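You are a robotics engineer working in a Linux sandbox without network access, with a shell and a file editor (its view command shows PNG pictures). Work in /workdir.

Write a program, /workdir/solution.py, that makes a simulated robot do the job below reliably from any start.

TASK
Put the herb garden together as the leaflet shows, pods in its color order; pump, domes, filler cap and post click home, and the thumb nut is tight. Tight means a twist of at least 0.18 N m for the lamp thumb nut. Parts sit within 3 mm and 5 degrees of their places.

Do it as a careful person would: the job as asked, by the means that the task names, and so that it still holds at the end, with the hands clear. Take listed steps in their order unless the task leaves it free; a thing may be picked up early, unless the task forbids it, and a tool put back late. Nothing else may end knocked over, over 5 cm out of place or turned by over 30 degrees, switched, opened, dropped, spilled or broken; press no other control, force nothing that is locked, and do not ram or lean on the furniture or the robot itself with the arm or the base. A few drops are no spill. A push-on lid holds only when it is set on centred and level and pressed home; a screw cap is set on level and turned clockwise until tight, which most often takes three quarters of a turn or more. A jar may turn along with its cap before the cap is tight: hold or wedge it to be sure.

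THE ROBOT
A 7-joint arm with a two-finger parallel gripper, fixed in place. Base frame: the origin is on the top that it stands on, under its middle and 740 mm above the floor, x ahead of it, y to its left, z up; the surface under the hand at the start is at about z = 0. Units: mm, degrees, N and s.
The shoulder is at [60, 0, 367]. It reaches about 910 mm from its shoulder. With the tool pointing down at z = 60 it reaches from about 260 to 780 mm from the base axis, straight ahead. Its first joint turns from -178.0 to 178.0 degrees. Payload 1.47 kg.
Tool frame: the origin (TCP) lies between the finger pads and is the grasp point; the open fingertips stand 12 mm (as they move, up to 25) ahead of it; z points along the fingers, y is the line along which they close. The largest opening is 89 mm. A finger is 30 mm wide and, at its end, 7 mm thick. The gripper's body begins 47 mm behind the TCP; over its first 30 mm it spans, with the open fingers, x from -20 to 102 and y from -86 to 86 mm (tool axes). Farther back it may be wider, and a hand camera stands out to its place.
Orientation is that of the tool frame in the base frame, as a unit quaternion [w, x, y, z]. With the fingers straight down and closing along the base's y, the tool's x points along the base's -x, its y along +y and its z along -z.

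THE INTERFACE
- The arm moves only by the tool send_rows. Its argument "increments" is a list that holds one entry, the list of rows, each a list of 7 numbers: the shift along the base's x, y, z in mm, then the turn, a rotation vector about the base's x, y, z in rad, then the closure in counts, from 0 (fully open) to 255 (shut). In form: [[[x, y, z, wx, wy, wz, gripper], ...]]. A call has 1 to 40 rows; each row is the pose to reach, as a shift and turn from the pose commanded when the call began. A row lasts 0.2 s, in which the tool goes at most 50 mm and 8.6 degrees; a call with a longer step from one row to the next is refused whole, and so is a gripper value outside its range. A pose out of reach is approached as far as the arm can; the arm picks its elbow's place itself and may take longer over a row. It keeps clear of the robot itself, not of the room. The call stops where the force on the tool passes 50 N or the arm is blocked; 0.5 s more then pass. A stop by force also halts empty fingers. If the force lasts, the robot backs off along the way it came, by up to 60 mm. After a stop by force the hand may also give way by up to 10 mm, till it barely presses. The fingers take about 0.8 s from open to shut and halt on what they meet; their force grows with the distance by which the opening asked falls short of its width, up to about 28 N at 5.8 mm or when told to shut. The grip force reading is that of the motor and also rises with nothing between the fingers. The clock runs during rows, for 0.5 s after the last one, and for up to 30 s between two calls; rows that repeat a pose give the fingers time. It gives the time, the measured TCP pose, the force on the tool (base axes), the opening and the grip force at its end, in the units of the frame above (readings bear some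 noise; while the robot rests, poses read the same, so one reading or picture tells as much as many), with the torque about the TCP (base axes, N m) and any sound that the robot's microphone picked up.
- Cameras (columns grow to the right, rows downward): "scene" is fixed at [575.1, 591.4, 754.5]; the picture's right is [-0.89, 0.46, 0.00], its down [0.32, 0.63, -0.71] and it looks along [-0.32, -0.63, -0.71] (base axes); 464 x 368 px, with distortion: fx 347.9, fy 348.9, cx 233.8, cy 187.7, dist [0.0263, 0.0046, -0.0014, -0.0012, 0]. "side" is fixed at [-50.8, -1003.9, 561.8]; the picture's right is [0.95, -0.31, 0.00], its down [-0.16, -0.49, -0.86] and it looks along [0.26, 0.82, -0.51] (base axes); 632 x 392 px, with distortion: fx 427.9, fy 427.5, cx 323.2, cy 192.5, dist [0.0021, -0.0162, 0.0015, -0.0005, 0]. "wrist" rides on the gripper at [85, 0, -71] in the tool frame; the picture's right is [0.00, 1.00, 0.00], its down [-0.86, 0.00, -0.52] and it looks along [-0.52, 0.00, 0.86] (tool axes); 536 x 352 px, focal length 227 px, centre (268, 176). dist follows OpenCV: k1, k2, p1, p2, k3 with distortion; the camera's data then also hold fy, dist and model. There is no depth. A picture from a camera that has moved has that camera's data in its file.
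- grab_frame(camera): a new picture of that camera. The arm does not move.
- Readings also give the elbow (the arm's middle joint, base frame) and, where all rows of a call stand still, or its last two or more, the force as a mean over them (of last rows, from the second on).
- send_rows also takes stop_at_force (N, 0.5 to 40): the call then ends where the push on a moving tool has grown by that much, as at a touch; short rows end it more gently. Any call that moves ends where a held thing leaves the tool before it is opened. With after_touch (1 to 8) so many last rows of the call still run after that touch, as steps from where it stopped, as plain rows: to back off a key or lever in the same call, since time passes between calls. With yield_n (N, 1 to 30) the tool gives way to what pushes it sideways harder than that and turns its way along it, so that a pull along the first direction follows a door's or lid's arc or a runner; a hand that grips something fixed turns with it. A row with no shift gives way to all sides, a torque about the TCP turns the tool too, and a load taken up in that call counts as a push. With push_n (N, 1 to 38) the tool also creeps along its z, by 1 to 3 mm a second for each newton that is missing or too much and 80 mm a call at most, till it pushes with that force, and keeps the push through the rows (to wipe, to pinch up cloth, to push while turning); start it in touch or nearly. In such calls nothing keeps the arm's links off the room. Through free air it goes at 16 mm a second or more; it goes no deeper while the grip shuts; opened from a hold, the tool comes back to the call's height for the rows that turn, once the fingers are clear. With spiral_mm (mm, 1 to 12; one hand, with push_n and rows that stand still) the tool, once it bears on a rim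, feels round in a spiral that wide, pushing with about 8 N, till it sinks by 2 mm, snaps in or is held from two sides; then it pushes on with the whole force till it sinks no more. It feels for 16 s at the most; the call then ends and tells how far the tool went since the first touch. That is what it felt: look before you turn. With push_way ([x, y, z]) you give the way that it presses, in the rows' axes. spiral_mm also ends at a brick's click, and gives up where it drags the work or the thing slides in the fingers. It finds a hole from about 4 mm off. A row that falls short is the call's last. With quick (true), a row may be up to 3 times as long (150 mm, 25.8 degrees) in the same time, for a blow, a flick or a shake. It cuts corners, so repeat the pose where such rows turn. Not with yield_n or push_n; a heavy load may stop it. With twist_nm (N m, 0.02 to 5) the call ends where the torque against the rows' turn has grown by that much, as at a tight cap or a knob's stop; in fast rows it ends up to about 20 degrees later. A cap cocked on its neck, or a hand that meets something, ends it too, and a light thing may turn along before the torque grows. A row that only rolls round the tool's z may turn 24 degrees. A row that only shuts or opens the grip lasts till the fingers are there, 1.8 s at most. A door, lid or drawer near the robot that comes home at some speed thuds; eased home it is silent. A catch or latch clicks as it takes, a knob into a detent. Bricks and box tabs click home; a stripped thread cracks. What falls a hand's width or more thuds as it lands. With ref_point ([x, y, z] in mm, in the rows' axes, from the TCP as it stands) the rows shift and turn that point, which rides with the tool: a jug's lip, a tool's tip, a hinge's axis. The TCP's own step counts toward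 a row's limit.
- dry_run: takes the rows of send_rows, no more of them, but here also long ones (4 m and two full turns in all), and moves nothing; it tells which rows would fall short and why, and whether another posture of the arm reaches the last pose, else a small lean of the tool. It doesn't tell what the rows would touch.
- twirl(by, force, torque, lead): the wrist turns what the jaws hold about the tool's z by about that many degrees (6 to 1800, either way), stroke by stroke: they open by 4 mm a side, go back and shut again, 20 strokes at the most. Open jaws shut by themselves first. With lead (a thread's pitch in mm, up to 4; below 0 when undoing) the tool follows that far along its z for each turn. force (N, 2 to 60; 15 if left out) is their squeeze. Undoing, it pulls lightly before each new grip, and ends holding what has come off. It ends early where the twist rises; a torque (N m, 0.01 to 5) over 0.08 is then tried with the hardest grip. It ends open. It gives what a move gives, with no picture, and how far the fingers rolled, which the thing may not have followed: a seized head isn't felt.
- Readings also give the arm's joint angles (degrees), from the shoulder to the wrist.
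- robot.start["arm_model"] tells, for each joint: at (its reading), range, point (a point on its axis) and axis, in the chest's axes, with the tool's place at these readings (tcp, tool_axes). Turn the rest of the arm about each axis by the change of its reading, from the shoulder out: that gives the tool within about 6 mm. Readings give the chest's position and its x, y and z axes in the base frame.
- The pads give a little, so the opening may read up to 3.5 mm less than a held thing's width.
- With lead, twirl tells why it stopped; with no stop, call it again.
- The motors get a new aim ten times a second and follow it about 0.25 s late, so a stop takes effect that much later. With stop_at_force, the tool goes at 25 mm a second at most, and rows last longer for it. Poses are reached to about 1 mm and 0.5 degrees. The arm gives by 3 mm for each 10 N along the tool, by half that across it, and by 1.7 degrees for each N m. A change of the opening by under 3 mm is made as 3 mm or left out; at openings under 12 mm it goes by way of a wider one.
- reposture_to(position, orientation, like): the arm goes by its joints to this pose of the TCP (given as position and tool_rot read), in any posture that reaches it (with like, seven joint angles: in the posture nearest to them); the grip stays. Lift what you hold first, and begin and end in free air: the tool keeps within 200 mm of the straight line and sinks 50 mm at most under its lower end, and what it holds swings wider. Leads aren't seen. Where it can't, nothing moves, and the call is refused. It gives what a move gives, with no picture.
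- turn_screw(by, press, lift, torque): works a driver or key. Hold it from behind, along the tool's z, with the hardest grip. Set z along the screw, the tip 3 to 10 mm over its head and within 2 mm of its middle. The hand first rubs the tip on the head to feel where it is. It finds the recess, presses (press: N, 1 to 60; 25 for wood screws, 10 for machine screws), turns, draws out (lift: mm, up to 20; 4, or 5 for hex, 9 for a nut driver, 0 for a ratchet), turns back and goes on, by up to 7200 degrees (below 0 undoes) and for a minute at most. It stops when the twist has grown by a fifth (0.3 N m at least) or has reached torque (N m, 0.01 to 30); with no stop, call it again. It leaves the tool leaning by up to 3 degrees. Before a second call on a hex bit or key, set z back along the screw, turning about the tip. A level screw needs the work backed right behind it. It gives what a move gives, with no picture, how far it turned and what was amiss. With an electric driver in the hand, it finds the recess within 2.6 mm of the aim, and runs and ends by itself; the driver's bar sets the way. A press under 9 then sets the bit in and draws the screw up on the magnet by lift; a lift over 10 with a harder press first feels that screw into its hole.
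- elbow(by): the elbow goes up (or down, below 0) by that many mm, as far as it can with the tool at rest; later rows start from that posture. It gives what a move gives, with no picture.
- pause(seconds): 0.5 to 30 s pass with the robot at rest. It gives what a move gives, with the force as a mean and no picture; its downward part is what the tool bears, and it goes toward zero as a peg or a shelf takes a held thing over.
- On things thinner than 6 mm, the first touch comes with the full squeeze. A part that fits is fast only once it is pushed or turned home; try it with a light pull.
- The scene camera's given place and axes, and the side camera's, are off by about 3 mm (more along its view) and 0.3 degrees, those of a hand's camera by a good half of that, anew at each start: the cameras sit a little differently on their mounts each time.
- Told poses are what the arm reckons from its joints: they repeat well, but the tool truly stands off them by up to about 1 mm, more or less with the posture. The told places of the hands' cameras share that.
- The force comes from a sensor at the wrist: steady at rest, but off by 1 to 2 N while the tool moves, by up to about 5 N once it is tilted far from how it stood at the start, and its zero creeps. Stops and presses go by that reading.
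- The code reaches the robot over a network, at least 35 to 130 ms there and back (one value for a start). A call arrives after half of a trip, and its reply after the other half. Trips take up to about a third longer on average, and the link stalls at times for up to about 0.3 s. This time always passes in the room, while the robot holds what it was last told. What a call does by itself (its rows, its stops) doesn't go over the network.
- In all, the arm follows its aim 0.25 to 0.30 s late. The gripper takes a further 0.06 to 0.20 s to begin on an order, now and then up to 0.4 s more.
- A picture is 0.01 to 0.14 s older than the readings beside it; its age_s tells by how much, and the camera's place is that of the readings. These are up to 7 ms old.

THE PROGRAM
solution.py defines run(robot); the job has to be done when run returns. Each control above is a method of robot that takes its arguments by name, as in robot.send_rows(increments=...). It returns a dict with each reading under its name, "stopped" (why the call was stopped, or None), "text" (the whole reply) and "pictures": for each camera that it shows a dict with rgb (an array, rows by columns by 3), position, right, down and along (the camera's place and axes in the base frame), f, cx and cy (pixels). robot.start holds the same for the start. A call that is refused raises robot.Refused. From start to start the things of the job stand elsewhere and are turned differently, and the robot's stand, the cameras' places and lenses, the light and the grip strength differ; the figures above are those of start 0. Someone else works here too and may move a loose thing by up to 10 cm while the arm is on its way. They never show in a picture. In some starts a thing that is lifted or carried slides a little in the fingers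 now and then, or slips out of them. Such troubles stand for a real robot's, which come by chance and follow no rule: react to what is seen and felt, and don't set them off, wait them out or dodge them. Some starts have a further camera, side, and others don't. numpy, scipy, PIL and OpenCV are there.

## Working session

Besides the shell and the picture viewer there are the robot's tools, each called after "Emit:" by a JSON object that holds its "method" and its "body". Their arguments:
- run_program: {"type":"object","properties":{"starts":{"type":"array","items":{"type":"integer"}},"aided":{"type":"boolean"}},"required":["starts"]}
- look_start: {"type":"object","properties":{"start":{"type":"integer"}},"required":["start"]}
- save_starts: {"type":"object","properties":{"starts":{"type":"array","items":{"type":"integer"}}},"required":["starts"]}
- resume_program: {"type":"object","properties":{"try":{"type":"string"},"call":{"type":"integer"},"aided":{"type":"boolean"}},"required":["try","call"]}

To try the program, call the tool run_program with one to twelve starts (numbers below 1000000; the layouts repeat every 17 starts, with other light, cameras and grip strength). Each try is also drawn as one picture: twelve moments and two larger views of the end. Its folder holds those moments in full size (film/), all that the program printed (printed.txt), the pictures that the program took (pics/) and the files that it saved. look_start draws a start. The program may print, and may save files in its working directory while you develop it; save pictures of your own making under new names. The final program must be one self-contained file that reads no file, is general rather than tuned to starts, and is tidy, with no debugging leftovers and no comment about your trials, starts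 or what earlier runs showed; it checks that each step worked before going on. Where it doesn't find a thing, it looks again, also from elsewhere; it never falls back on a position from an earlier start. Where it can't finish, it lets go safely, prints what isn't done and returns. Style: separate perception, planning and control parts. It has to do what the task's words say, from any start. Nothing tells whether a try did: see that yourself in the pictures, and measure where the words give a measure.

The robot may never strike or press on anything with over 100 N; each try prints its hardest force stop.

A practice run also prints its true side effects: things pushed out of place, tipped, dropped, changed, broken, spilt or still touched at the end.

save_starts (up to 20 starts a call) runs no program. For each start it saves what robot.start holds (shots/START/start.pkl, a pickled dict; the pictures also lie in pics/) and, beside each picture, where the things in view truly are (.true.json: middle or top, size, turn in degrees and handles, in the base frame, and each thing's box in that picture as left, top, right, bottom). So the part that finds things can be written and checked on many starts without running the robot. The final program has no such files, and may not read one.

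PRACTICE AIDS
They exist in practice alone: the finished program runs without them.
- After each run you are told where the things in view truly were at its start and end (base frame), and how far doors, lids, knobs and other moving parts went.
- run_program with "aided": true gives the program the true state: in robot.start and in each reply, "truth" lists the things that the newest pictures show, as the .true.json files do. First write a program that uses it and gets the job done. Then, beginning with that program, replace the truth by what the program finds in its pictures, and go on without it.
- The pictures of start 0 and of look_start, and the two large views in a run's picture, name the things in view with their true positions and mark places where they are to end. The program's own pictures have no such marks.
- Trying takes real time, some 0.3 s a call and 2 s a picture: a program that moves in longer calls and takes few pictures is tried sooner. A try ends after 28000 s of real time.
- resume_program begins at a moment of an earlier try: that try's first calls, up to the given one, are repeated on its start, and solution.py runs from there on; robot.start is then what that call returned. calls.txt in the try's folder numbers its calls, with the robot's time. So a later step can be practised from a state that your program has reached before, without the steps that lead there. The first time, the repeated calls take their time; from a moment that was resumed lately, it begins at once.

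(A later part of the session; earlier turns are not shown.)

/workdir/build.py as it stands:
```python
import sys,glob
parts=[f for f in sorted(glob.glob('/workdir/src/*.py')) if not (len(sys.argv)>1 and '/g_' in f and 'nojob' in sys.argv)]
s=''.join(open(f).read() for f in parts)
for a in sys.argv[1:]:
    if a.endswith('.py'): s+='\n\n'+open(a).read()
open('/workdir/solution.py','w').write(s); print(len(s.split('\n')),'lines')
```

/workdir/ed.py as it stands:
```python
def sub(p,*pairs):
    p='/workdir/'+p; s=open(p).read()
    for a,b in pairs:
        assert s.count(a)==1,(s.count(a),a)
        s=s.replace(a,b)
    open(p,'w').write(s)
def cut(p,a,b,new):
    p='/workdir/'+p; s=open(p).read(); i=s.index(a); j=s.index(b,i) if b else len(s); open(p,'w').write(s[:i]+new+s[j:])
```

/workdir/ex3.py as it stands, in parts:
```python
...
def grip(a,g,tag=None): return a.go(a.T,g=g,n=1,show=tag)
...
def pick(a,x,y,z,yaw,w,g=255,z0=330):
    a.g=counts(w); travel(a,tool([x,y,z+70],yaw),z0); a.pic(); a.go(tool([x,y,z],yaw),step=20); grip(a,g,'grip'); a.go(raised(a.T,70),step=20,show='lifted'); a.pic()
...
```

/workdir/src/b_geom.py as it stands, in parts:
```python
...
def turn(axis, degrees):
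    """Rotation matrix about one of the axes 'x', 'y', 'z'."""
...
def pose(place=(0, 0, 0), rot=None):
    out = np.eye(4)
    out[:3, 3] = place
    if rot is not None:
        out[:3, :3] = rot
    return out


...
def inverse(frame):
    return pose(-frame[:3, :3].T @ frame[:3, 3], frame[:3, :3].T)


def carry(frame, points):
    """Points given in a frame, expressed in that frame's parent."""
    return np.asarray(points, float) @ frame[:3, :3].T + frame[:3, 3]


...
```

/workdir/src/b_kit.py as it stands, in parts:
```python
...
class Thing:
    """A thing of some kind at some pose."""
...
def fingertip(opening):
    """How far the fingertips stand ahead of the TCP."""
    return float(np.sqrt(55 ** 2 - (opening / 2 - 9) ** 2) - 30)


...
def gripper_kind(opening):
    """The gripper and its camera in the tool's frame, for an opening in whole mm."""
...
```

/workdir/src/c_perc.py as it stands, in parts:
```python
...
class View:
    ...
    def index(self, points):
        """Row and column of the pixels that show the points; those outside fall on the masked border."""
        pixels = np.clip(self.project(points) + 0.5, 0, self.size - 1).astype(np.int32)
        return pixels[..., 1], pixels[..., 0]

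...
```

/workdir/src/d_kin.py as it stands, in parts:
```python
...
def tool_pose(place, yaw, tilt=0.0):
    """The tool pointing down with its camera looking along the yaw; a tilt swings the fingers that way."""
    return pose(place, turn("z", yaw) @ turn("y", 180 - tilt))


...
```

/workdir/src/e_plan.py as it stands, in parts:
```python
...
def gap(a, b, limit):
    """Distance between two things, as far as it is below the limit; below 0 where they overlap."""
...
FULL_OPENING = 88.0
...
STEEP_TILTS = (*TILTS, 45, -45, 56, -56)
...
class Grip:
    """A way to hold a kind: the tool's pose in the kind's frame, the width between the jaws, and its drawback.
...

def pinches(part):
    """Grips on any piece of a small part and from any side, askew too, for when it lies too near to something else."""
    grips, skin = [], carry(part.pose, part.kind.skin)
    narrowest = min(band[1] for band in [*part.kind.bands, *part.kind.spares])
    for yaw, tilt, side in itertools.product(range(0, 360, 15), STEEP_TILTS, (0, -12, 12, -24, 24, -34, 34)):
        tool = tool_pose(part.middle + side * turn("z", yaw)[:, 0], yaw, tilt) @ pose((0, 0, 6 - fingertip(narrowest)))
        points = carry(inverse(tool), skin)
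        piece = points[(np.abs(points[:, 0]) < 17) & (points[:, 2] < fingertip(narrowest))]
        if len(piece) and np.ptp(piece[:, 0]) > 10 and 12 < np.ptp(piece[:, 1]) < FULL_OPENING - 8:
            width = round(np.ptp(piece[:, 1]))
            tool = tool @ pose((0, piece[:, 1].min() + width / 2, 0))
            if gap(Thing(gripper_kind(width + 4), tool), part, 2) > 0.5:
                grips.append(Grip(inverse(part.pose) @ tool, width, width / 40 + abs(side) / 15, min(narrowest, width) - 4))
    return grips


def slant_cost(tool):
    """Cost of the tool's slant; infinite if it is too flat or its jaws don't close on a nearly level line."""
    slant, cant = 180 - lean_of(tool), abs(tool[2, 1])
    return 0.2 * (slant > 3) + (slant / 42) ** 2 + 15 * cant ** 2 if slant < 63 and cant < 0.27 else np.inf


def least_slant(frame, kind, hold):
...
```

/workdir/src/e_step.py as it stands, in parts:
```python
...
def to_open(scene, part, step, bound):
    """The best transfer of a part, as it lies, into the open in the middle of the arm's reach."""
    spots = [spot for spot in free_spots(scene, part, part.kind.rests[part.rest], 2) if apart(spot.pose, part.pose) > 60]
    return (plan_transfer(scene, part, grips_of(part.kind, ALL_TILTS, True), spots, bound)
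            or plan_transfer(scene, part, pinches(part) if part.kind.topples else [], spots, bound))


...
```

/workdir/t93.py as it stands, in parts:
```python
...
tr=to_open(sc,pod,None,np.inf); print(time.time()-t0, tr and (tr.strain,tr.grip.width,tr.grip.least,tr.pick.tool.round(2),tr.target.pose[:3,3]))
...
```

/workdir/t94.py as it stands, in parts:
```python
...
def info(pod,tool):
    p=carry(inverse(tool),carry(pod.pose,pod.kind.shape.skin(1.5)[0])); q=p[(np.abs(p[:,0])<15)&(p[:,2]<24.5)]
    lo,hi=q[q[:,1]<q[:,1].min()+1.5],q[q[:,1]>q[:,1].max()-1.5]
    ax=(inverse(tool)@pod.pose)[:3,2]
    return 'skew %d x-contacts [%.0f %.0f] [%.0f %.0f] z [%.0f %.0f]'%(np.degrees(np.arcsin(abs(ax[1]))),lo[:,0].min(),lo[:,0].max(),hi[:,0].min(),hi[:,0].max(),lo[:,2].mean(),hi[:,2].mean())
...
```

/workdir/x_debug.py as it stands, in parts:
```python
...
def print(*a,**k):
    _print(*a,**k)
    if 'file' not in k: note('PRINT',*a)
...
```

```bash
cd /workdir && cat t93.py; echo ------; cat t94.py; echo -----
```

```text
exec(open('/workdir/pd.py').read())
T=Tr('040_start83'); sc=scene_at(T,70)
SK=pickle.load(open(T.d+'/seek.pkl','rb')); P=[s for s in SK if s[2]=='red pod'][1][5][0][2]
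for t in list(sc.loose):
    if t.middle[2]>25 and sc.built[0].distance(t.middle[None])[0]<70 and np.abs(carry(inverse(sc.built[0].pose),t.middle)[:2]/(150,62)).max()<1: sc.loose.remove(t); sc.built.append(t)
for t in sc.loose_of(PODS['red']): sc.loose.remove(t)
pod=Thing(PODS['red'],P); sc.loose.append(pod)
print([t.kind.name for t in sc.built], pod.middle, P[:3,2], [(t.kind.name,round(float(gap(pod,t,90)))) for t in sc.things if t is not pod and gap(pod,t,90)<90])
t0=time.time(); g=pinches(pod); print(len(g),time.time()-t0)
tr=to_open(sc,pod,None,np.inf); print(time.time()-t0, tr and (tr.strain,tr.grip.width,tr.grip.least,tr.pick.tool.round(2),tr.target.pose[:3,3]))
s2=sc.without(pod); touching=[t for t in s2.things if gap(pod,t,4)<3]
print('escape',len(way_from_under(pod,s2.things,LIFT)),'spots',len(free_spots(sc,pod,pod.kind.rests[pod.rest],2)))
n=0
for gr in g:
    st=stops_at(s2,pod.pose,pod.kind,gr.frame,(gr.wide,gr.least),touching)
    for s in st[:2]:
        load=Hand(gr.width,pod.kind,inverse(gr.frame)); n+=1
        if n<15: print(round(s.strain,1),gr.width,round(180-lean_of(s.tool)),round(yaw_of(s.tool)),bool(way_out(s.tool,LIFT,load,s2.things)),bool(way_out(s.tool,65,Hand(gr.wide),[*s2.things,pod])))
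print(n)
------
s=open('/workdir/t93.py').read(); exec(s[:s.index('t0=time')])
def info(pod,tool):
    p=carry(inverse(tool),carry(pod.pose,pod.kind.shape.skin(1.5)[0])); q=p[(np.abs(p[:,0])<15)&(p[:,2]<24.5)]
    lo,hi=q[q[:,1]<q[:,1].min()+1.5],q[q[:,1]>q[:,1].max()-1.5]
    ax=(inverse(tool)@pod.pose)[:3,2]
    return 'skew %d x-contacts [%.0f %.0f] [%.0f %.0f] z [%.0f %.0f]'%(np.degrees(np.arcsin(abs(ax[1]))),lo[:,0].min(),lo[:,0].max(),hi[:,0].min(),hi[:,0].max(),lo[:,2].mean(),hi[:,2].mean())
s2=sc.without(pod); touching=[t for t in s2.things if gap(pod,t,4)<3]
for gr in pinches(pod):
    for st in stops_at(s2,pod.pose,pod.kind,gr.frame,(gr.wide,gr.least),touching)[:1]: print(round(st.strain,1),round(gr.drawback,1),gr.width,round(180-lean_of(st.tool)),info(pod,st.tool))
print('--- tested')
for run,k,kind,ch in (('041_start82',25,PODS['red'],lambda g:g.drawback>2.6 and g.width<30),('041_start86',46,PODS['green'],lambda g:45<g.width<58)):
    T=Tr(run); sc=scene_at(T,k); part=sc.loose_of(kind)[0]
    tr=plan_transfer(sc,part,[g for g in pinches(part) if ch(g)],free_spots(sc,part,kind.rests[part.rest],2))
    print(tr.grip.width,round(180-lean_of(tr.pick.tool)),info(part,tr.pick.tool))
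T=Tr('041_start86'); sheet([T.show(46,0),T.show(49,0)],2)
-----
```

```bash
cd /workdir && cat > /tmp/fix.py <<'E'
exec(open('/workdir/ed.py').read())
s=open('/workdir/src/e_plan.py').read()
a=s.index('def pinches(part):'); b=s.index('def slant_cost(tool):')
new='''def pinches(part):
    """Grips on any piece of a small part and from any side, askew too, for when it lies too near to something else."""
    grips, skin = [], carry(part.pose, part.kind.skin)
    narrowest = min(band[1] for band in [*part.kind.bands, *part.kind.spares])
    reach = fingertip(narrowest)
    for yaw, tilt, side in itertools.product(range(0, 360, 15), STEEP_TILTS, (0, -12, 12, -24, 24, -34, 34)):
        tool = tool_pose(part.middle + side * turn("z", yaw)[:, 0], yaw, tilt) @ pose((0, 0, 6 - reach))
        points = carry(inverse(tool), skin)
        along, across, _ = points[(np.abs(points[:, 0]) < 17) & (points[:, 2] < reach)].T
        if not len(along) or np.ptp(along) < 10 or not 12 < np.ptp(across) < FULL_OPENING - 8:
            continue
        width = round(np.ptp(across))
        tool = tool @ pose((0, across.min() + width / 2, 0))
        touches = [min(along[np.abs(across - jaw) < 1.5], key=abs) for jaw in (across.min(), across.max())]
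        off_middle = abs(np.mean(touches))  # pinched at one edge of both pads, a part squirts out
        if off_middle < 9 and gap(Thing(gripper_kind(width + 4), tool), part, 2) > 0.5:
            drawback = width / 40 + abs(side) / 30 + off_middle / 3
            grips.append(Grip(inverse(part.pose) @ tool, width, drawback, min(narrowest, width) - 4))
    return grips


'''
open('/workdir/src/e_plan.py','w').write(s[:a]+new+s[b:])
E
python3 /tmp/fix.py && python3 build.py && cat > t95.py <<'E'
s=open('/workdir/t94.py').read(); exec(s[:s.index("print('--- tested')")])
t0=time.time(); tr=to_open(sc,pod,None,np.inf); print('chosen',time.time()-t0, tr and (tr.strain,tr.grip.width,tr.grip.least,info(pod,tr.pick.tool)))
E
OMP_NUM_THREADS=1 timeout 500 python3 t95.py
```

```text
2877 lines
['tank', 'pump', 'deck', 'basket', 'basket', 'basket', 'basket', 'green pod', 'purple pod', 'yellow pod'] [ 286.8 -386.5   13.5] [0.8 0.6 0.1] [('table', 0), ('holder', 66), ('rack', -1), ('filler cap', 76), ('tank', -2), ('deck', 51), ('basket', 46)]
2.6 4.1 25 15 skew 10 x-contacts [-15 -4] [-15 -9] z [20 20]
1.0 3.1 24 32 skew 10 x-contacts [-12 -2] [-15 -3] z [22 23]
1.3 3.2 24 15 skew 4 x-contacts [-15 -4] [-15 -3] z [20 20]
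0.5 3.1 24 12 skew 4 x-contacts [-15 -4] [-15 -2] z [21 21]
0.5 2.1 23 22 skew 4 x-contacts [-15 -3] [-14 -1] z [22 21]
0.8 1.9 23 32 skew 4 x-contacts [-15 1] [-14 -1] z [22 22]
2.6 4.1 25 15 skew 10 x-contacts [9 15] [4 15] z [20 20]
1.8 4.0 25 22 skew 10 x-contacts [8 15] [3 14] z [23 22]
1.1 3.1 24 32 skew 10 x-contacts [3 15] [2 12] z [23 22]
1.2 3.1 24 12 skew 4 x-contacts [2 15] [4 15] z [21 21]
0.6 2.1 23 22 skew 4 x-contacts [1 14] [3 15] z [21 22]
1.0 1.9 23 32 skew 4 x-contacts [1 14] [-1 15] z [22 22]
chosen 8.245479583740234 (np.float64(3.1419705572961147), 23, 19, 'skew 4 x-contacts [-15 -3] [-14 -1] z [22 21]')
```

```bash
cd /workdir && cat x_debug.py && cat src/a_head.py && cat src/g_job.py
```

```text
import pickle,time as _t
_log=open('log.txt','w',buffering=1); _T0=_t.time(); _N=[0,0.0]
def note(*a):
    with np.printoptions(precision=1,suppress=True,linewidth=200): _print('[%4.0f %4.0f]'%(_N[1],_t.time()-_T0),*a,file=_log)
_print=print
def print(*a,**k):
    _print(*a,**k)
    if 'file' not in k: note('PRINT',*a)
def _wrap(owner,name,after=None,before=None):
    f=getattr(owner,name) if owner else globals()[name]
    def g(*a,**k):
        b=before(*a,**k) if before else None
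        r=f(*a,**k)
        try:
            if after: after(r,b,*a,**k)
        except Exception as e: note('LOGERR',name,repr(e))
        return r
    setattr(owner,name,g) if owner else globals().__setitem__(name,g)
_TRUTH=[None]; _LAST=[None]; _FS=[]
def _rd(self,reply):
    _N[1]=reply['time']; _LAST[0]=reply; _FS.append(np.round(reply['force']).astype(int).tolist())
    if reply.get('heard') or (reply.get('stopped') and 'as was asked' not in reply['stopped']): note('   reply',reply.get('heard'),reply.get('stopped'),'w',reply['gripper_width'],np.round(reply['joint angles']) if 'blocked' in str(reply.get('stopped')) else '')
_wrap(Arm,'_read',before=_rd)
_TR=[]
def _pic(r,b,self): _N[0]+=1; _TR.append(('pic',_N[0],self.tool,self.opening,[(t.kind.name,t.pose) for t in (_J[0].scene.things if _J[0].scene else [])],_J[0].load and (_J[0].load.kind.name,_J[0].load.in_hand),self.mount.error,self.mount.balance,_TRUTH[0])); pickle.dump(_TR,open('trace.pkl','wb'))
def _picture(self):
    r=self.robot.grab_frame(camera='wrist'); _TRUTH[0]=r.get('truth'); return r['pictures']['wrist'],self.tool,self.opening
Arm.picture=_picture
_wrap(Arm,'picture',_pic)
_J=[None]
_wrap(Job,'__init__',lambda r,b,self,robot:_J.__setitem__(0,self))
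def _st(self): return 'z%.1f F%s w%.1f %s'%(self.tool[2,3],np.round(self.force),self.opening,(self.stopped or '')[16:34])
_wrap(Arm,'feel',lambda r,b,self,goal,*a,**k:note('  feel',r,'off',np.round(self.tool[:3,3]-goal[:3,3],1),_st(self)))
_wrap(Arm,'lean_on',lambda r,b,self,f,*a,**k:note('  push',f,k,'moved',np.round(self.tool[:3,3]-b,1),_st(self)),lambda self,*a,**k:self.tool[:3,3].copy())
_wrap(Arm,'grasp',lambda r,b,self,*a:note('  grasp',_st(self)))
_wrap(Arm,'twirl',lambda r,b,self,*a:note('  twirl',_st(self),np.round(self.joints),_LAST[0].get('fingers rolled'),_LAST[0].get('torque')))
_wrap(Arm,'swing',lambda r,b,self,j:np.abs(self.joints-j).max()>6 and note('  swing off',np.round(self.joints-j)))
def _sa(r,b,scene,thing,views,*a): note('  sight pic',_N[0],thing.kind.name,'m%.2f s%.2f n%d'%(r.match,r.fit.support,r.fit.count),'d',np.round(r.thing.middle-thing.middle,1)[:2],'%.1f'%wrap(yaw_of(r.thing.pose)-yaw_of(thing.pose)))
_wrap(None,'sight_again',_sa)
_AL=[None]
_wrap(None,'align',lambda r,b,things,*a:len(_AL)<2 and _AL.append(r))
def _mb(sc,base,*a): del _AL[1:]; return (sc.built[0].pose,base.pose)
_wrap(None,'measure_garden',lambda r,b,sc,base,p,*a:note('  garden pic',_N[0],r,'s%.2f n%d'%(_AL[1].support,_AL[1].count),'tank',np.round(carry(sc.built[0].pose@inverse(b[0]),p)-p,1)[:2],'%.1f'%wrap(yaw_of(sc.built[0].pose)-yaw_of(b[0])),'base',np.round(carry(base.pose@inverse(b[1]),p)-p,1)[:2]),_mb)
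def _fo(r,b,self,views):
    v=views[0]; d=v.tool@self.in_hand; e=v.tool@self.gripped
    note('  slide',np.round(d[:3,3]-e[:3,3],1),np.round(np.degrees(rotvec(d[:3,:3]@e[:3,:3].T)),1),'s%.2f n%d'%(_AL[-1].support,_AL[-1].count) if _AL[-1] else '')
_wrap(Load,'follow',_fo,lambda *a:_AL.__delitem__(slice(1,None)))
_wrap(None,'plan_step',lambda r,b,sc,step,parts:parts and note('plan',step.name,r and ('%.1f tilt %d at'%(r.strain,round(180-lean_of(r.grip.frame))),np.round(r.part.middle[:2]).tolist(),'' if r.target.is_seat else 'stage lean %d'%lean_of(r.target.pose),'lean %d'%lean_of(r.part.pose))))
def _sv(r,b,self):
    sc=self.scene; note('survey',_N[0],'pics lack',[k.name for k in sc.lacking()],[s.name for s in self.steps[6:10]],'mount',np.round(self.arm.mount.error,2).tolist())
    pickle.dump((sc.outline,[(t.kind.name,t.pose) for t in sc.things if t.kind in KIT]),open('scene.pkl','wb'))
_wrap(Job,'survey',_sv)
_wrap(Job,'press',before=lambda self,step:note(' press',step.name))
_wrap(Job,'look_for',lambda r,b,self,k:note(' looked; lack',[k.name for k in self.scene.lacking()]),lambda self,k:note(' look_for',k.name,self.lost_at))
_wrap(Arm,'bear_down',lambda r,b,self,f,*a:note('  bear',f,'k%.1f'%stiffness_at(self.tool),'moved',np.round(self.tool[:3,3]-b,1),str(_FS).replace(' ','')),lambda self,*a:(_FS.clear(),self.tool[:3,3].copy())[1])
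_wrap(None,'find_again',lambda r,b,sc,g,*a:note('  find_again',g[0].kind.name,r,np.round(g[0].middle-b,1)),lambda sc,g,*a:g[0].middle)
def _ga(r,b,self,c,rad,n):
    for s in r[:3]: note('   cand pic',_N[0],len(self.clues),'views',s.thing.kind.name,'m%.2f s%.2f'%(s.match,s.fit.support),np.round(s.thing.middle),'lean %d'%lean_of(s.thing.pose))
    _SK.append((_N[0],len(self.clues),self.kind.name,c,rad,[(s.match,s.fit.support,s.thing.pose) for s in r])); pickle.dump(_SK,open('seek.pkl','wb'))
_SK=[]
_wrap(Seeker,'sightings',_ga)
_wrap(Job,'touch_top',lambda r,b,self,step,*a:note('  top %.1f'%r,step.fast))
class _Robot:
    def __init__(s,r): s.r=r
    def __getattr__(s,n):
        f=getattr(s.r,n)
        if n!='reposture_to': return f
        def g(**k):
            try: return f(**k)
            except s.r.Refused as e: note('   refused',str(e)[:160],np.round(_J[0].arm.joints),np.round(k['like'])); raise
        return g
_run=run
def run(robot):
    import traceback
    try: _run(_Robot(robot))
    except Exception: note('CRASH',traceback.format_exc()); _print('CRASH')
"""Assembles the herb garden kit as its leaflet shows.

Parts of this file:
  1. geometry    poses and the shapes of the kit's parts
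  2. perception  finding and measuring parts in the hand camera's pictures
  3. planning    arm kinematics, collision checks, choice of grasps and views
  4. control     moves, grips and guarded pushes
  5. job         the leaflet's steps, each with its check

Units are mm and N; angles are in degrees unless a name says otherwise.
A pose is a 4 x 4 matrix in the robot's base frame.
"""
import copy
import functools
import heapq
import itertools

import cv2
import numpy as np
from scipy.spatial.transform import Rotation



# =============================================================================
# 5. The job
# =============================================================================

TOUCH = 5.0                 # N, the push that counts as a touch
FULL_PUSH = 40.0            # N, more than any part needs to click
PUSH_IN_GRIP = {DOME: 8.0, PUMP: 22.0, CAP: 22.0, POST: 22.0}   # N, what the grip passes on without sliding
DOME_SQUEEZE = 5.0          # by how much the jaws shut on a dome, which must not be squeezed hard
PROUD = 4.0                 # a part that stands higher than this above its seat sits badly
NUT_TWIST, NUT_LEAD = 0.27, 1.25
ASLANT = (10, 0, -10, LOOK_DOWN, 25)    # the tilts, best first, from which it shows how a part lies
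INSERTIONS = 2              # how often a part is offered to its seat in one grip
PECKS, GOLDEN_ANGLE = 48, 137.5

# Levels above which the hand travels: over anything at all, and over the small loose parts wherever they may be.
OVER_ALL, OVER_PARTS = Thing(TABLE, upright(0, 0, 268)), Thing(TABLE, upright(0, 0, 66))

INNER_RING = survey_ring(390, 450, np.linspace(-115, 85, 9), 90)
OUTER_RINGS = (survey_ring(600, 410, np.linspace(-100, 100, 11), -90),
               survey_ring(330, 420, np.linspace(-100, 100, 8), -90),
               survey_ring(560, 410, np.linspace(-110, 110, 11), 90))


class Job:
    """The arm, what it knows of the table, and what it holds."""

    def __init__(self, robot):
        self.arm, self.scene, self.load, self.steps = Arm(robot), None, None, []
        self.aim = None         # the tool pose that the hand last made for
        self.lost_at = None     # where to look first for a part that has gone missing

    def attempt(self, name, action, tries):
        """Does an action, and after each trouble anew; tells whether it came through."""
        for _ in range(tries):
            self.aim = None
            try:
                action()
                return True
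            except Trouble as trouble:
                print(f"{name}: {trouble}")
                if self.aim is not None and not isinstance(trouble, Dropped):
                    self.scene.shunned.append(self.aim)
        return False

    # ---- Getting about ----

    @property
    def hand(self):
        return Hand(self.load.grip.width, self.load.kind, self.load.in_hand) if self.load else Hand(self.arm.opening)

    def travel(self, goal, level=OVER_PARTS):
        """Goes through free air to a pose; from a posture that has no way there, the arm is eased first."""
        arm, things = self.arm, [*(self.scene.things if self.scene else [Thing(STAND, np.eye(4))]), level]
        stations = route(arm.joints, goal, self.hand, things)
        if stations is None and np.isfinite(strain_at(goal, arm.opening, things)):
            self.rise_to(HIGH_UP)
            arm.follow(way_to_ease(arm.joints, self.hand, things))
            stations = route(arm.joints, goal, self.hand, things)
        if stations is None:
            raise Trouble("there is no free way")
        for joints in stations:
            arm.swing(joints)

    def approach(self, stop):
        """Travels to where the way in to a stop begins."""
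        self.aim = stop.tool
        self.travel(stop.way_in[-1])

    def leave(self, corners, planned_start):
        """Follows a way out that was planned from a pose close to the tool's."""
        error = inverse(planned_start) @ self.arm.tool
        tools = [tool @ error for tool in (planned_start, *corners)]
        if not self.arm.follow([tool for a, b in zip(tools, tools[1:]) for tool in between(a, b, 14, 4)]):
            raise Trouble(f"the way out was blocked ({self.arm.stopped})")

    def get_clear(self):
        """Brings the hand from wherever it is into free air."""
        arm = self.arm
        if self.hand.gaps(arm.tool, [*self.scene.things, OVER_PARTS], 25).min() < (20 if self.load else 6):
            if not self.load:
                arm.set_jaws(min(arm.opening + 8, FULL_OPENING))
            arm.shift(8 * UP)
            corners = way_out(arm.tool, LIFT, self.hand, self.scene.things) or [raised(arm.tool, LIFT)]
            self.leave(corners, arm.tool)

    def rise_to(self, height):
        """Goes straight up to a height, or as far as the arm can."""
        if self.arm.tool[2, 3] < height:
            self.arm.follow(between(self.arm.tool, raised(self.arm.tool, height - self.arm.tool[2, 3]), 30))

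    # ---- Looking ----

    def tour(self, ring):
        """Pictures from those poses of a ring that can be reached over the table, beginning at its nearer end."""
        scene, pictures = self.scene, []
        if scene:
            ring = [tool for tool in ring if scene.on_table(tool[None, :3, 3], 110)[0]]
        blind = not scene or scene.lacking([LEAFLET, TANK, HOLDER])
        self.arm.set_jaws(FULL_OPENING)
        for tool in ring[::-1] if ring and apart(ring[-1], self.arm.tool) < apart(ring[0], self.arm.tool) else ring:
            try:
                self.rise_to(HIGH_UP if blind else 150)
                self.travel(tool, OVER_ALL if blind else OVER_PARTS)
                pictures.append(self.arm.picture())
            except Trouble as trouble:
                print(f"a view is left out: {trouble}")
        return pictures

    def views_from(self, ring):
        return [View(*picture, self.arm.mount) for picture in self.tour(ring)]

    def views_at(self, point, distance, count, tilts=(LOOK_DOWN, 0, -35), subject=()):
        """Views of a point from up to so many different sides."""
        views, yaws = [], list(range(0, 360, 30))
        self.arm.set_jaws(FULL_OPENING)
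        while len(views) < count:
            tool = plan_view(point, distance, [*self.scene.things, OVER_PARTS], yaws, tilts, subject)
            if tool is None:
                break
            yaws = [yaw for yaw in yaws if abs(wrap(yaw - yaw_of(tool) - 180)) > 70]
            try:
                self.travel(tool)
                views.append(self.arm.look())
            except Trouble as trouble:
                print(f"a view is left out: {trouble}")
                self.get_clear()
        return views

    def survey(self):
        """Finds the table, the kit and the leaflet, and reads the pods' order."""
        self.scene, mount = None, self.arm.mount
        pictures = self.tour(INNER_RING)
        if not pictures:
            raise Trouble("the arm cannot look over the table")
        mount.balance_on_wood([picture for picture, _, _ in pictures])
        views = [View(*picture, mount) for picture in pictures]
        outline = table_outline(views)
        if outline is None:
            raise Trouble("the table cannot be made out")
        scene = self.scene = Scene(outline)
        for ring in OUTER_RINGS:
            views += self.views_from(ring)
            gather(scene, LARGE, views)
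            calibrate(mount, [thing for thing in scene.things if thing.kind in (TANK, DECK, LAMP)], views, scene.blinds)
            read_table(scene, views)
            if not scene.lacking():
                break
        if scene.lacking([TANK, LEAFLET]):
            raise Trouble("the tank or the leaflet cannot be found")
        leaflet = scene.first(LEAFLET)
        order = read_order(views, leaflet)
        if order is None:
            panel = carry(leaflet.pose, LEAFLET_PODS.mean(axis=0))
            order = read_order(self.views_at(panel, 200, 3, (20, 0, 35, LOOK_DOWN), [leaflet]), leaflet)
        if order is None:
            raise Trouble("the pods' order cannot be read from the leaflet")
        self.steps = leaflet_steps(scene.first(TANK), order)

    def forget(self, part):
        self.scene.loose.remove(part)
        self.lost_at = part.middle

    def pick_out(self, kind, views, centre=(0, 0, 0), radius=1000.0):
        """Adds a part to the scene if the views seem to show it, and views from close by bear that out."""
        scene = self.scene
        if kind in IN_HOLDER and scene.all_of(HOLDER):
            look_in_holder(scene, views)
        for guess in Seeker(scene, kind, views).sightings(centre, radius, 5)[:3] if scene.lacking([kind]) else ():
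            if guess.score > 0.55 and scene.lacking([kind]):
                scene.loose.append(guess.thing)
                close_by = self.views_at(guess.thing.middle, 150 + kind.radius, 3, ASLANT, [guess.thing])
                scene.loose.remove(guess.thing)
                sightings = Seeker(scene, kind, close_by + views).sightings(guess.thing.middle, kind.radius + 20, 2)
                if sightings and sightings[0].score > 0.8:
                    scene.add(right_way_round(scene, sightings[0].thing, close_by))

    def look_for(self, kind):
        """Looks for a part that the scene lacks: where it was lost, then over the whole table. Gives what is found."""
< truncated lines 278-281 >
...(-5, LOOK_DOWN, 10, -35))
            locate_garden(scene, scene.built[0].middle, views)
            self.pick_out(kind, views, centre, 300)
        for ring in (INNER_RING, *OUTER_RINGS):
            if scene.lacking([kind]):
                views = views[-12:] + self.views_from(ring)
                self.pick_out(kind, views)
        return [part for part in scene.loose if part.kind is kind and part not in known]

    # ---- Taking a part ----

    def measure(self, part):
        """Measures a loose part from where the hand is; gives how far that has moved it."""
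        sighting, before = sight_again(self.scene, part, [self.arm.look()]), part.middle
        if not present(sighting, 0.45):
            raise Trouble("the part is not where it was")
        part.pose = sighting.thing.pose
        return np.linalg.norm(part.middle - before)

    def take(self, transfer, by_feel=False):
        """Takes a part as planned and lifts it. If that fails, the part is looked for anew."""
        arm, part, grip, stop = self.arm, transfer.part, transfer.grip, transfer.pick
        unplace = inverse(part.pose)
        arm.set_jaws(grip.wide)
        self.approach(stop)
        try:
            doubtful = not by_feel and (self.measure(part) > 3 or len(stop.way_in) > 1)
            for corner in stop.way_in[::-1]:
                arm.glide(part.pose @ unplace @ corner, 10)
            if doubtful:
                self.measure(part)
                arm.glide(part.pose @ unplace @ stop.way_in[0], 10)
            if not arm.feel(part.pose @ unplace @ stop.tool, TOUCH):
                raise Trouble("the fingers met something on their way to the part")
            arm.settle(part.pose @ unplace @ stop.tool)
            arm.grasp(grip, grip.width - DOME_SQUEEZE if part.kind is DOME else 0.0)
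        finally:
            self.forget(part)
        self.load, self.lost_at = Load(Thing(part.kind, part.pose @ stop.spin), grip, arm.look(), self.scene.blinds), None
        self.leave(stop.way_out, stop.tool)

    def fetch(self, step):
        """Gets a part for a step into the hand, in a grip with which it can be fitted."""
        scene, first_choice = self.scene, []
        if self.lost_at is not None or not scene.loose_of(step.kind):
            first_choice = self.look_for(step.kind)
        for _ in range(4):
            transfer = plan_step(scene, step, first_choice) or plan_step(scene, step, scene.loose_of(step.kind))
            if transfer is None:
                for part in scene.loose_of(step.kind):
                    self.forget(part)
                raise Trouble("no part for it can be found and reached")
            self.take(transfer)
            if transfer.target.is_seat:
                return
            first_choice = [self.set_down(transfer.target)]
            if transfer.grip.least < transfer.grip.width:
                self.forget(first_choice[0])
                first_choice = self.look_for(step.kind)
        raise Trouble("the part cannot be got into the right grip")

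    # ---- Setting a part down ----

    def hover(self, target):
        """Carries the part over a target and sees, against two backgrounds, how it sits in the fingers.
        Gives the stop there and the views."""
        arm, stop = self.arm, plan_put(self.scene, self.load.kind, self.load.grip, target)
        if stop is None:
            self.load.attempts = INSERTIONS
            raise Trouble("the part cannot be set down in this grip")
        self.approach(stop)
        views = [arm.look()]
        self.rise_to(arm.tool[2, 3] + 30)
        views.append(arm.look())
        self.load.follow(views)
        return stop, views

    def let_go(self):
        self.arm.set_jaws(self.load.grip.loose)
        self.load = None

    def set_down(self, target):
        """Sets the part down at a target that is not its seat, and gives it as it stands there."""
        arm, part = self.arm, Thing(self.load.kind, target.pose)
        stop, _ = self.hover(target)
        goal = target.pose @ stop.spin @ inverse(self.load.in_hand)
        arm.glide(raised(goal, target.hover), 14)
        if arm.feel(raised(goal, 20), TOUCH):
            arm.feel(raised(goal, -8), 3, 2)
        if arm.above(goal) > 12 * (1 + self.load.refusals):
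            self.load.refusals += 1
            raise Trouble("the part meets something on its way down")
        self.let_go()
        self.scene.loose.append(part)
        self.leave(stop.way_out, stop.tool)
        return part

    def put_aside(self):
        """Sets the part down wherever there is room. How it has come to rest will be looked at anew; only the post,
        which is tall and hard to see, stays in the scene."""
        target = plan_aside(self.scene, self.load.thing(self.arm.tool), self.load.grip, self.load.origin)
        if target is None:
            self.load.attempts = 0
            raise Trouble("there is no room to set the part down")
        part = self.set_down(target)
        if part.kind is not POST:
            self.forget(part)

    # ---- Fitting a part ----

    def lower(self, step, goal):
        """Lowers the part toward its seat until it touches; gives how far it stands above the seat then."""
        arm = self.arm
        if arm.feel(raised(goal, step.entry + 4), TOUCH):
            arm.settle(raised(goal, step.entry + 4))
            arm.feel(raised(goal, -3), TOUCH, 3)
        return arm.above(goal)

    def lay_in(self, step, goal):
        """Lays the deck in the tank; while its lip meets the rim, it is tried a little to each side."""
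        for offset in 1.7 * self.load.attempts * np.array([(0, 0), (-1, 0), (1, 0), (0, -1), (0, 1)]):
            height = self.lower(step, shifted(goal, step.target.pose[:3, :2] @ offset))
            if height < step.rim:
                return
            self.arm.shift(10 * UP)
            if height > step.entry + 3:
                break
        raise Trouble("the deck does not go into the tank")

    def peck(self, step, goal):
        """Tries a long part, which a spiral would only swing in the fingers, at places ever further round the one
        where it has missed its hole."""
        arm, clear = self.arm, max(self.arm.above(goal), step.entry) + 3.5
        for number in range(2, PECKS):
            aim = shifted(goal, np.sqrt(number) * turn("z", GOLDEN_ANGLE * number)[:, 0])
            arm.follow([raised(arm.tool, clear - arm.above(goal)), raised(aim, clear)])
            arm.feel(raised(aim, -3), TOUCH, 2.5)
            if arm.above(goal) < step.rim:
                return

    def push_in(self, step, goal):
        """Brings the part into its hole and down to its seat, as firmly as the grip allows."""
        arm, unladen = self.arm, self.arm.force
        if self.lower(step, goal) > step.rim and not arm.clicked:
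            if step.kind in IN_HOLDER:
                self.peck(step, goal)
            else:
                arm.feel_round(unladen)
        if 6 < arm.above(goal) < step.rim and not arm.clicked:
            arm.feel(raised(arm.tool, -arm.above(goal)), 2 * TOUCH, 3)
        if arm.above(goal) < step.rim and (step.kind in CLICKING or arm.above(goal) > 1.5):
            arm.bear_down(PUSH_IN_GRIP.get(step.kind, 2 * TOUCH), arm.above(goal) + 1.5, unladen)
        step.fast = step.kind in CLICKING and arm.clicked
        if arm.above(goal) > min(step.rim + 1, 8) and not step.fast:
            raise Trouble(f"the part stops {arm.above(goal):.0f} mm above its seat")

    def insert(self, step):
        """Carries the part over its seat, measures both, and lets it go in the seat."""
        arm, scene, load = self.arm, self.scene, self.load
        load.attempts += 1
        stop, views = self.hover(step.target)
        doubt = 0.5 if step.kind is DECK else 2.0       # the deck hides most of the tank
        held = [load.thing(view.tool) for view in views]
        if not measure_garden(scene, step.base.part, step.target.pose[:3, 3], views, held, doubt):
            self.rise_to(arm.tool[2, 3] + 120)
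            if not find_again(scene, scene.built, [arm.look()], [load.thing(arm.tool)]):
                load.attempts = INSERTIONS
            raise Trouble("the garden is not where it was")
        goal = step.target.pose @ stop.spin @ inverse(load.in_hand)
        arm.glide(raised(goal, step.hover), 10)
        arm.sounds.clear()
        if step.kind is NUT:
            self.lower(step, goal)
            arm.lean_on(4)
            self.load = None
            self.build_in(step)
            self.turn_nut(step)
        else:
            (self.lay_in if step.kind is DECK else self.push_in)(step, goal)
            self.let_go()
            self.build_in(step)
        self.leave(stop.way_out, stop.tool)

    def build_in(self, step):
        step.part = Thing(step.kind, step.target.pose)
        self.scene.built.append(step.part)

    def unseat(self, step):
        """Notes that a step's part is not in its seat after all."""
        self.scene.built.remove(step.part)
        self.lost_at, step.part, step.proud, step.fast = step.part.middle, None, None, False

    def check(self, step):
        """Makes sure by pictures, from other sides too if need be, that the part is in its seat."""
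        if not (seated(self.scene, step.part, [self.arm.look()])
                or seated(self.scene, step.part, self.views_at(step.part.middle, 240, 2))):
            step.proud = PROUD / 2
            raise Trouble("the part is not seen in its seat")

    def retrieve(self, step):
        """Takes a part that sits badly off its seat again."""
        part = Thing(step.kind, raised(step.target.pose, step.proud))
        self.unseat(step)
        transfer = to_seat(self.scene, part, step, np.inf)
        if transfer:
            self.scene.loose.append(part)
            self.take(transfer, by_feel=True)
            self.load.attempts = INSERTIONS

    # ---- Making a part fast ----

    def touch_top(self, step, force=0.0):
        """Sets the fingertips on a part in its seat and, unless it sits badly, presses with a force.
        Gives how far the part stands above its seat at the end."""
        arm, stop = self.arm, plan_touch(self.scene, step)
        if stop is None:
            raise Trouble("the part's top cannot be reached")
        self.approach(stop)
        arm.set_jaws(CROWNS[step.kind][0])
        arm.glide(raised(stop.tool, 22), 10)
        unladen = arm.force
        arm.sounds.clear()
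        missing = arm.feel(raised(stop.tool, -5), TOUCH, 3)
        if force and not missing and arm.above(stop.tool) < PROUD:
            arm.bear_down(force, PROUD + 2, unladen)
        height = arm.above(stop.tool)
        step.fast = step.fast or (step.kind in CLICKING and arm.clicked)
        if missing:
            self.unseat(step)
        self.leave(stop.way_in, stop.tool)
        if missing:
            raise Trouble("the part is not in its seat")
        return height

    def press(self, step):
        """Presses a part home: it has to click, or else bear the full push right down in its seat."""
        height = self.touch_top(step, FULL_PUSH)
        if not step.fast and height > 0:
            step.proud = height
            raise Trouble(f"the part does not click and stands {height:.1f} mm above its seat")

    def turn_nut(self, step):
        """Turns the nut between the jaws until it is tight or the arm has wound itself up, and lets it go."""
        arm, posture = self.arm, self.arm.joints
        for _ in range(4):
            step.fast = arm.twirl(720, NUT_TWIST, NUT_LEAD)
            if arm.stopped or arm.opening < 25 or np.abs(arm.joints - posture)[:6].max() > 30:
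                break
        arm.set_jaws(50)

    def tighten(self, step):
        """Goes on with the nut until it is tight and all the way down; one that has jammed higher up comes off."""
        arm, grip = self.arm, min(grips_of(NUT, (0,)), key=lambda grip: grip.drawback)
        for _ in range(4):
            height = self.touch_top(step)
            if step.fast and height < 2.5:
                return
            stop = plan_pick(self.scene.without(step.part), Thing(NUT, raised(step.target.pose, max(height, 0))), grip)
            if stop is None:
                break
            arm.set_jaws(grip.wide)
            self.approach(stop)
            if not arm.feel(stop.tool, TOUCH):
                break
            if step.fast:
                arm.twirl(-1080, 2 * NUT_TWIST, -NUT_LEAD)
                arm.set_jaws(grip.wide)
                step.proud = step.entry
                raise Trouble("the nut has jammed on its way down")
            self.turn_nut(step)
            self.leave(stop.way_in, stop.tool)
        raise Trouble("the nut is not tight yet")

    # ---- A step as a whole ----

    def advance(self, step):
        """Does what is left of a step, from whatever state a trouble has left."""
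        if self.load and self.arm.held_width is None:
            fallen, self.load = self.load.thing(self.arm.tool), None
            self.lost_at = fallen.middle
            if apart(fallen.pose, step.target.pose) < 20:
                self.build_in(step)
        self.get_clear()
        if step.proud is not None:
            self.retrieve(step)
        if self.load and self.load.attempts >= INSERTIONS:
            self.put_aside()
            middle = self.scene.built[0].middle
            locate_garden(self.scene, middle, self.views_at(middle, 380, 2))
        if step.part is None:
            if not self.load:
                self.fetch(step)
            self.insert(step)
        if step.kind is NUT:
            self.tighten(step)
        elif not step.fast:
            self.check(step)
            if step.kind in CLICKING:
                self.press(step)
        step.done = True

    def stand_down(self):
        """Sets down what the hand holds and brings the hand clear."""
        if self.arm.held_width is None:
            self.load = None
        self.get_clear()
        if self.load:
            self.put_aside()

    def give_up_load(self):
        """Lowers what the hand still holds onto whatever is under it, and lets it go there."""
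        if self.load and self.arm.held_width is not None:
            self.arm.feel(raised(self.arm.tool, -self.arm.tool[2, 3]), TOUCH)
            self.let_go()
            self.rise_to(HIGH_UP)


def run(robot):
    job = Job(robot)
    if not job.attempt("survey", job.survey, 3):
        print("Not done: nothing is put together.")
        return
    for step in job.steps:
        if not job.attempt(step.name, functools.partial(job.advance, step), 12):
            if not job.attempt("standing down", job.stand_down, 3):
                job.attempt("letting go", job.give_up_load, 2)
            print("Not done: " + ", ".join(step.name for step in job.steps if not step.done) + ".")
            return
    print("The herb garden is put together.")
```

```bash
cd /workdir && python3 build.py x_debug.py && OMP_NUM_THREADS=1 timeout 550 python3 mock.py 5 block:post drop:pump:1 2>&1 | tail -15
```

```text
2955 lines
pump: the part has left the fingers
post: the part stops 23 mm above its seat
post: the part stops 23 mm above its seat
The herb garden is put together.
```

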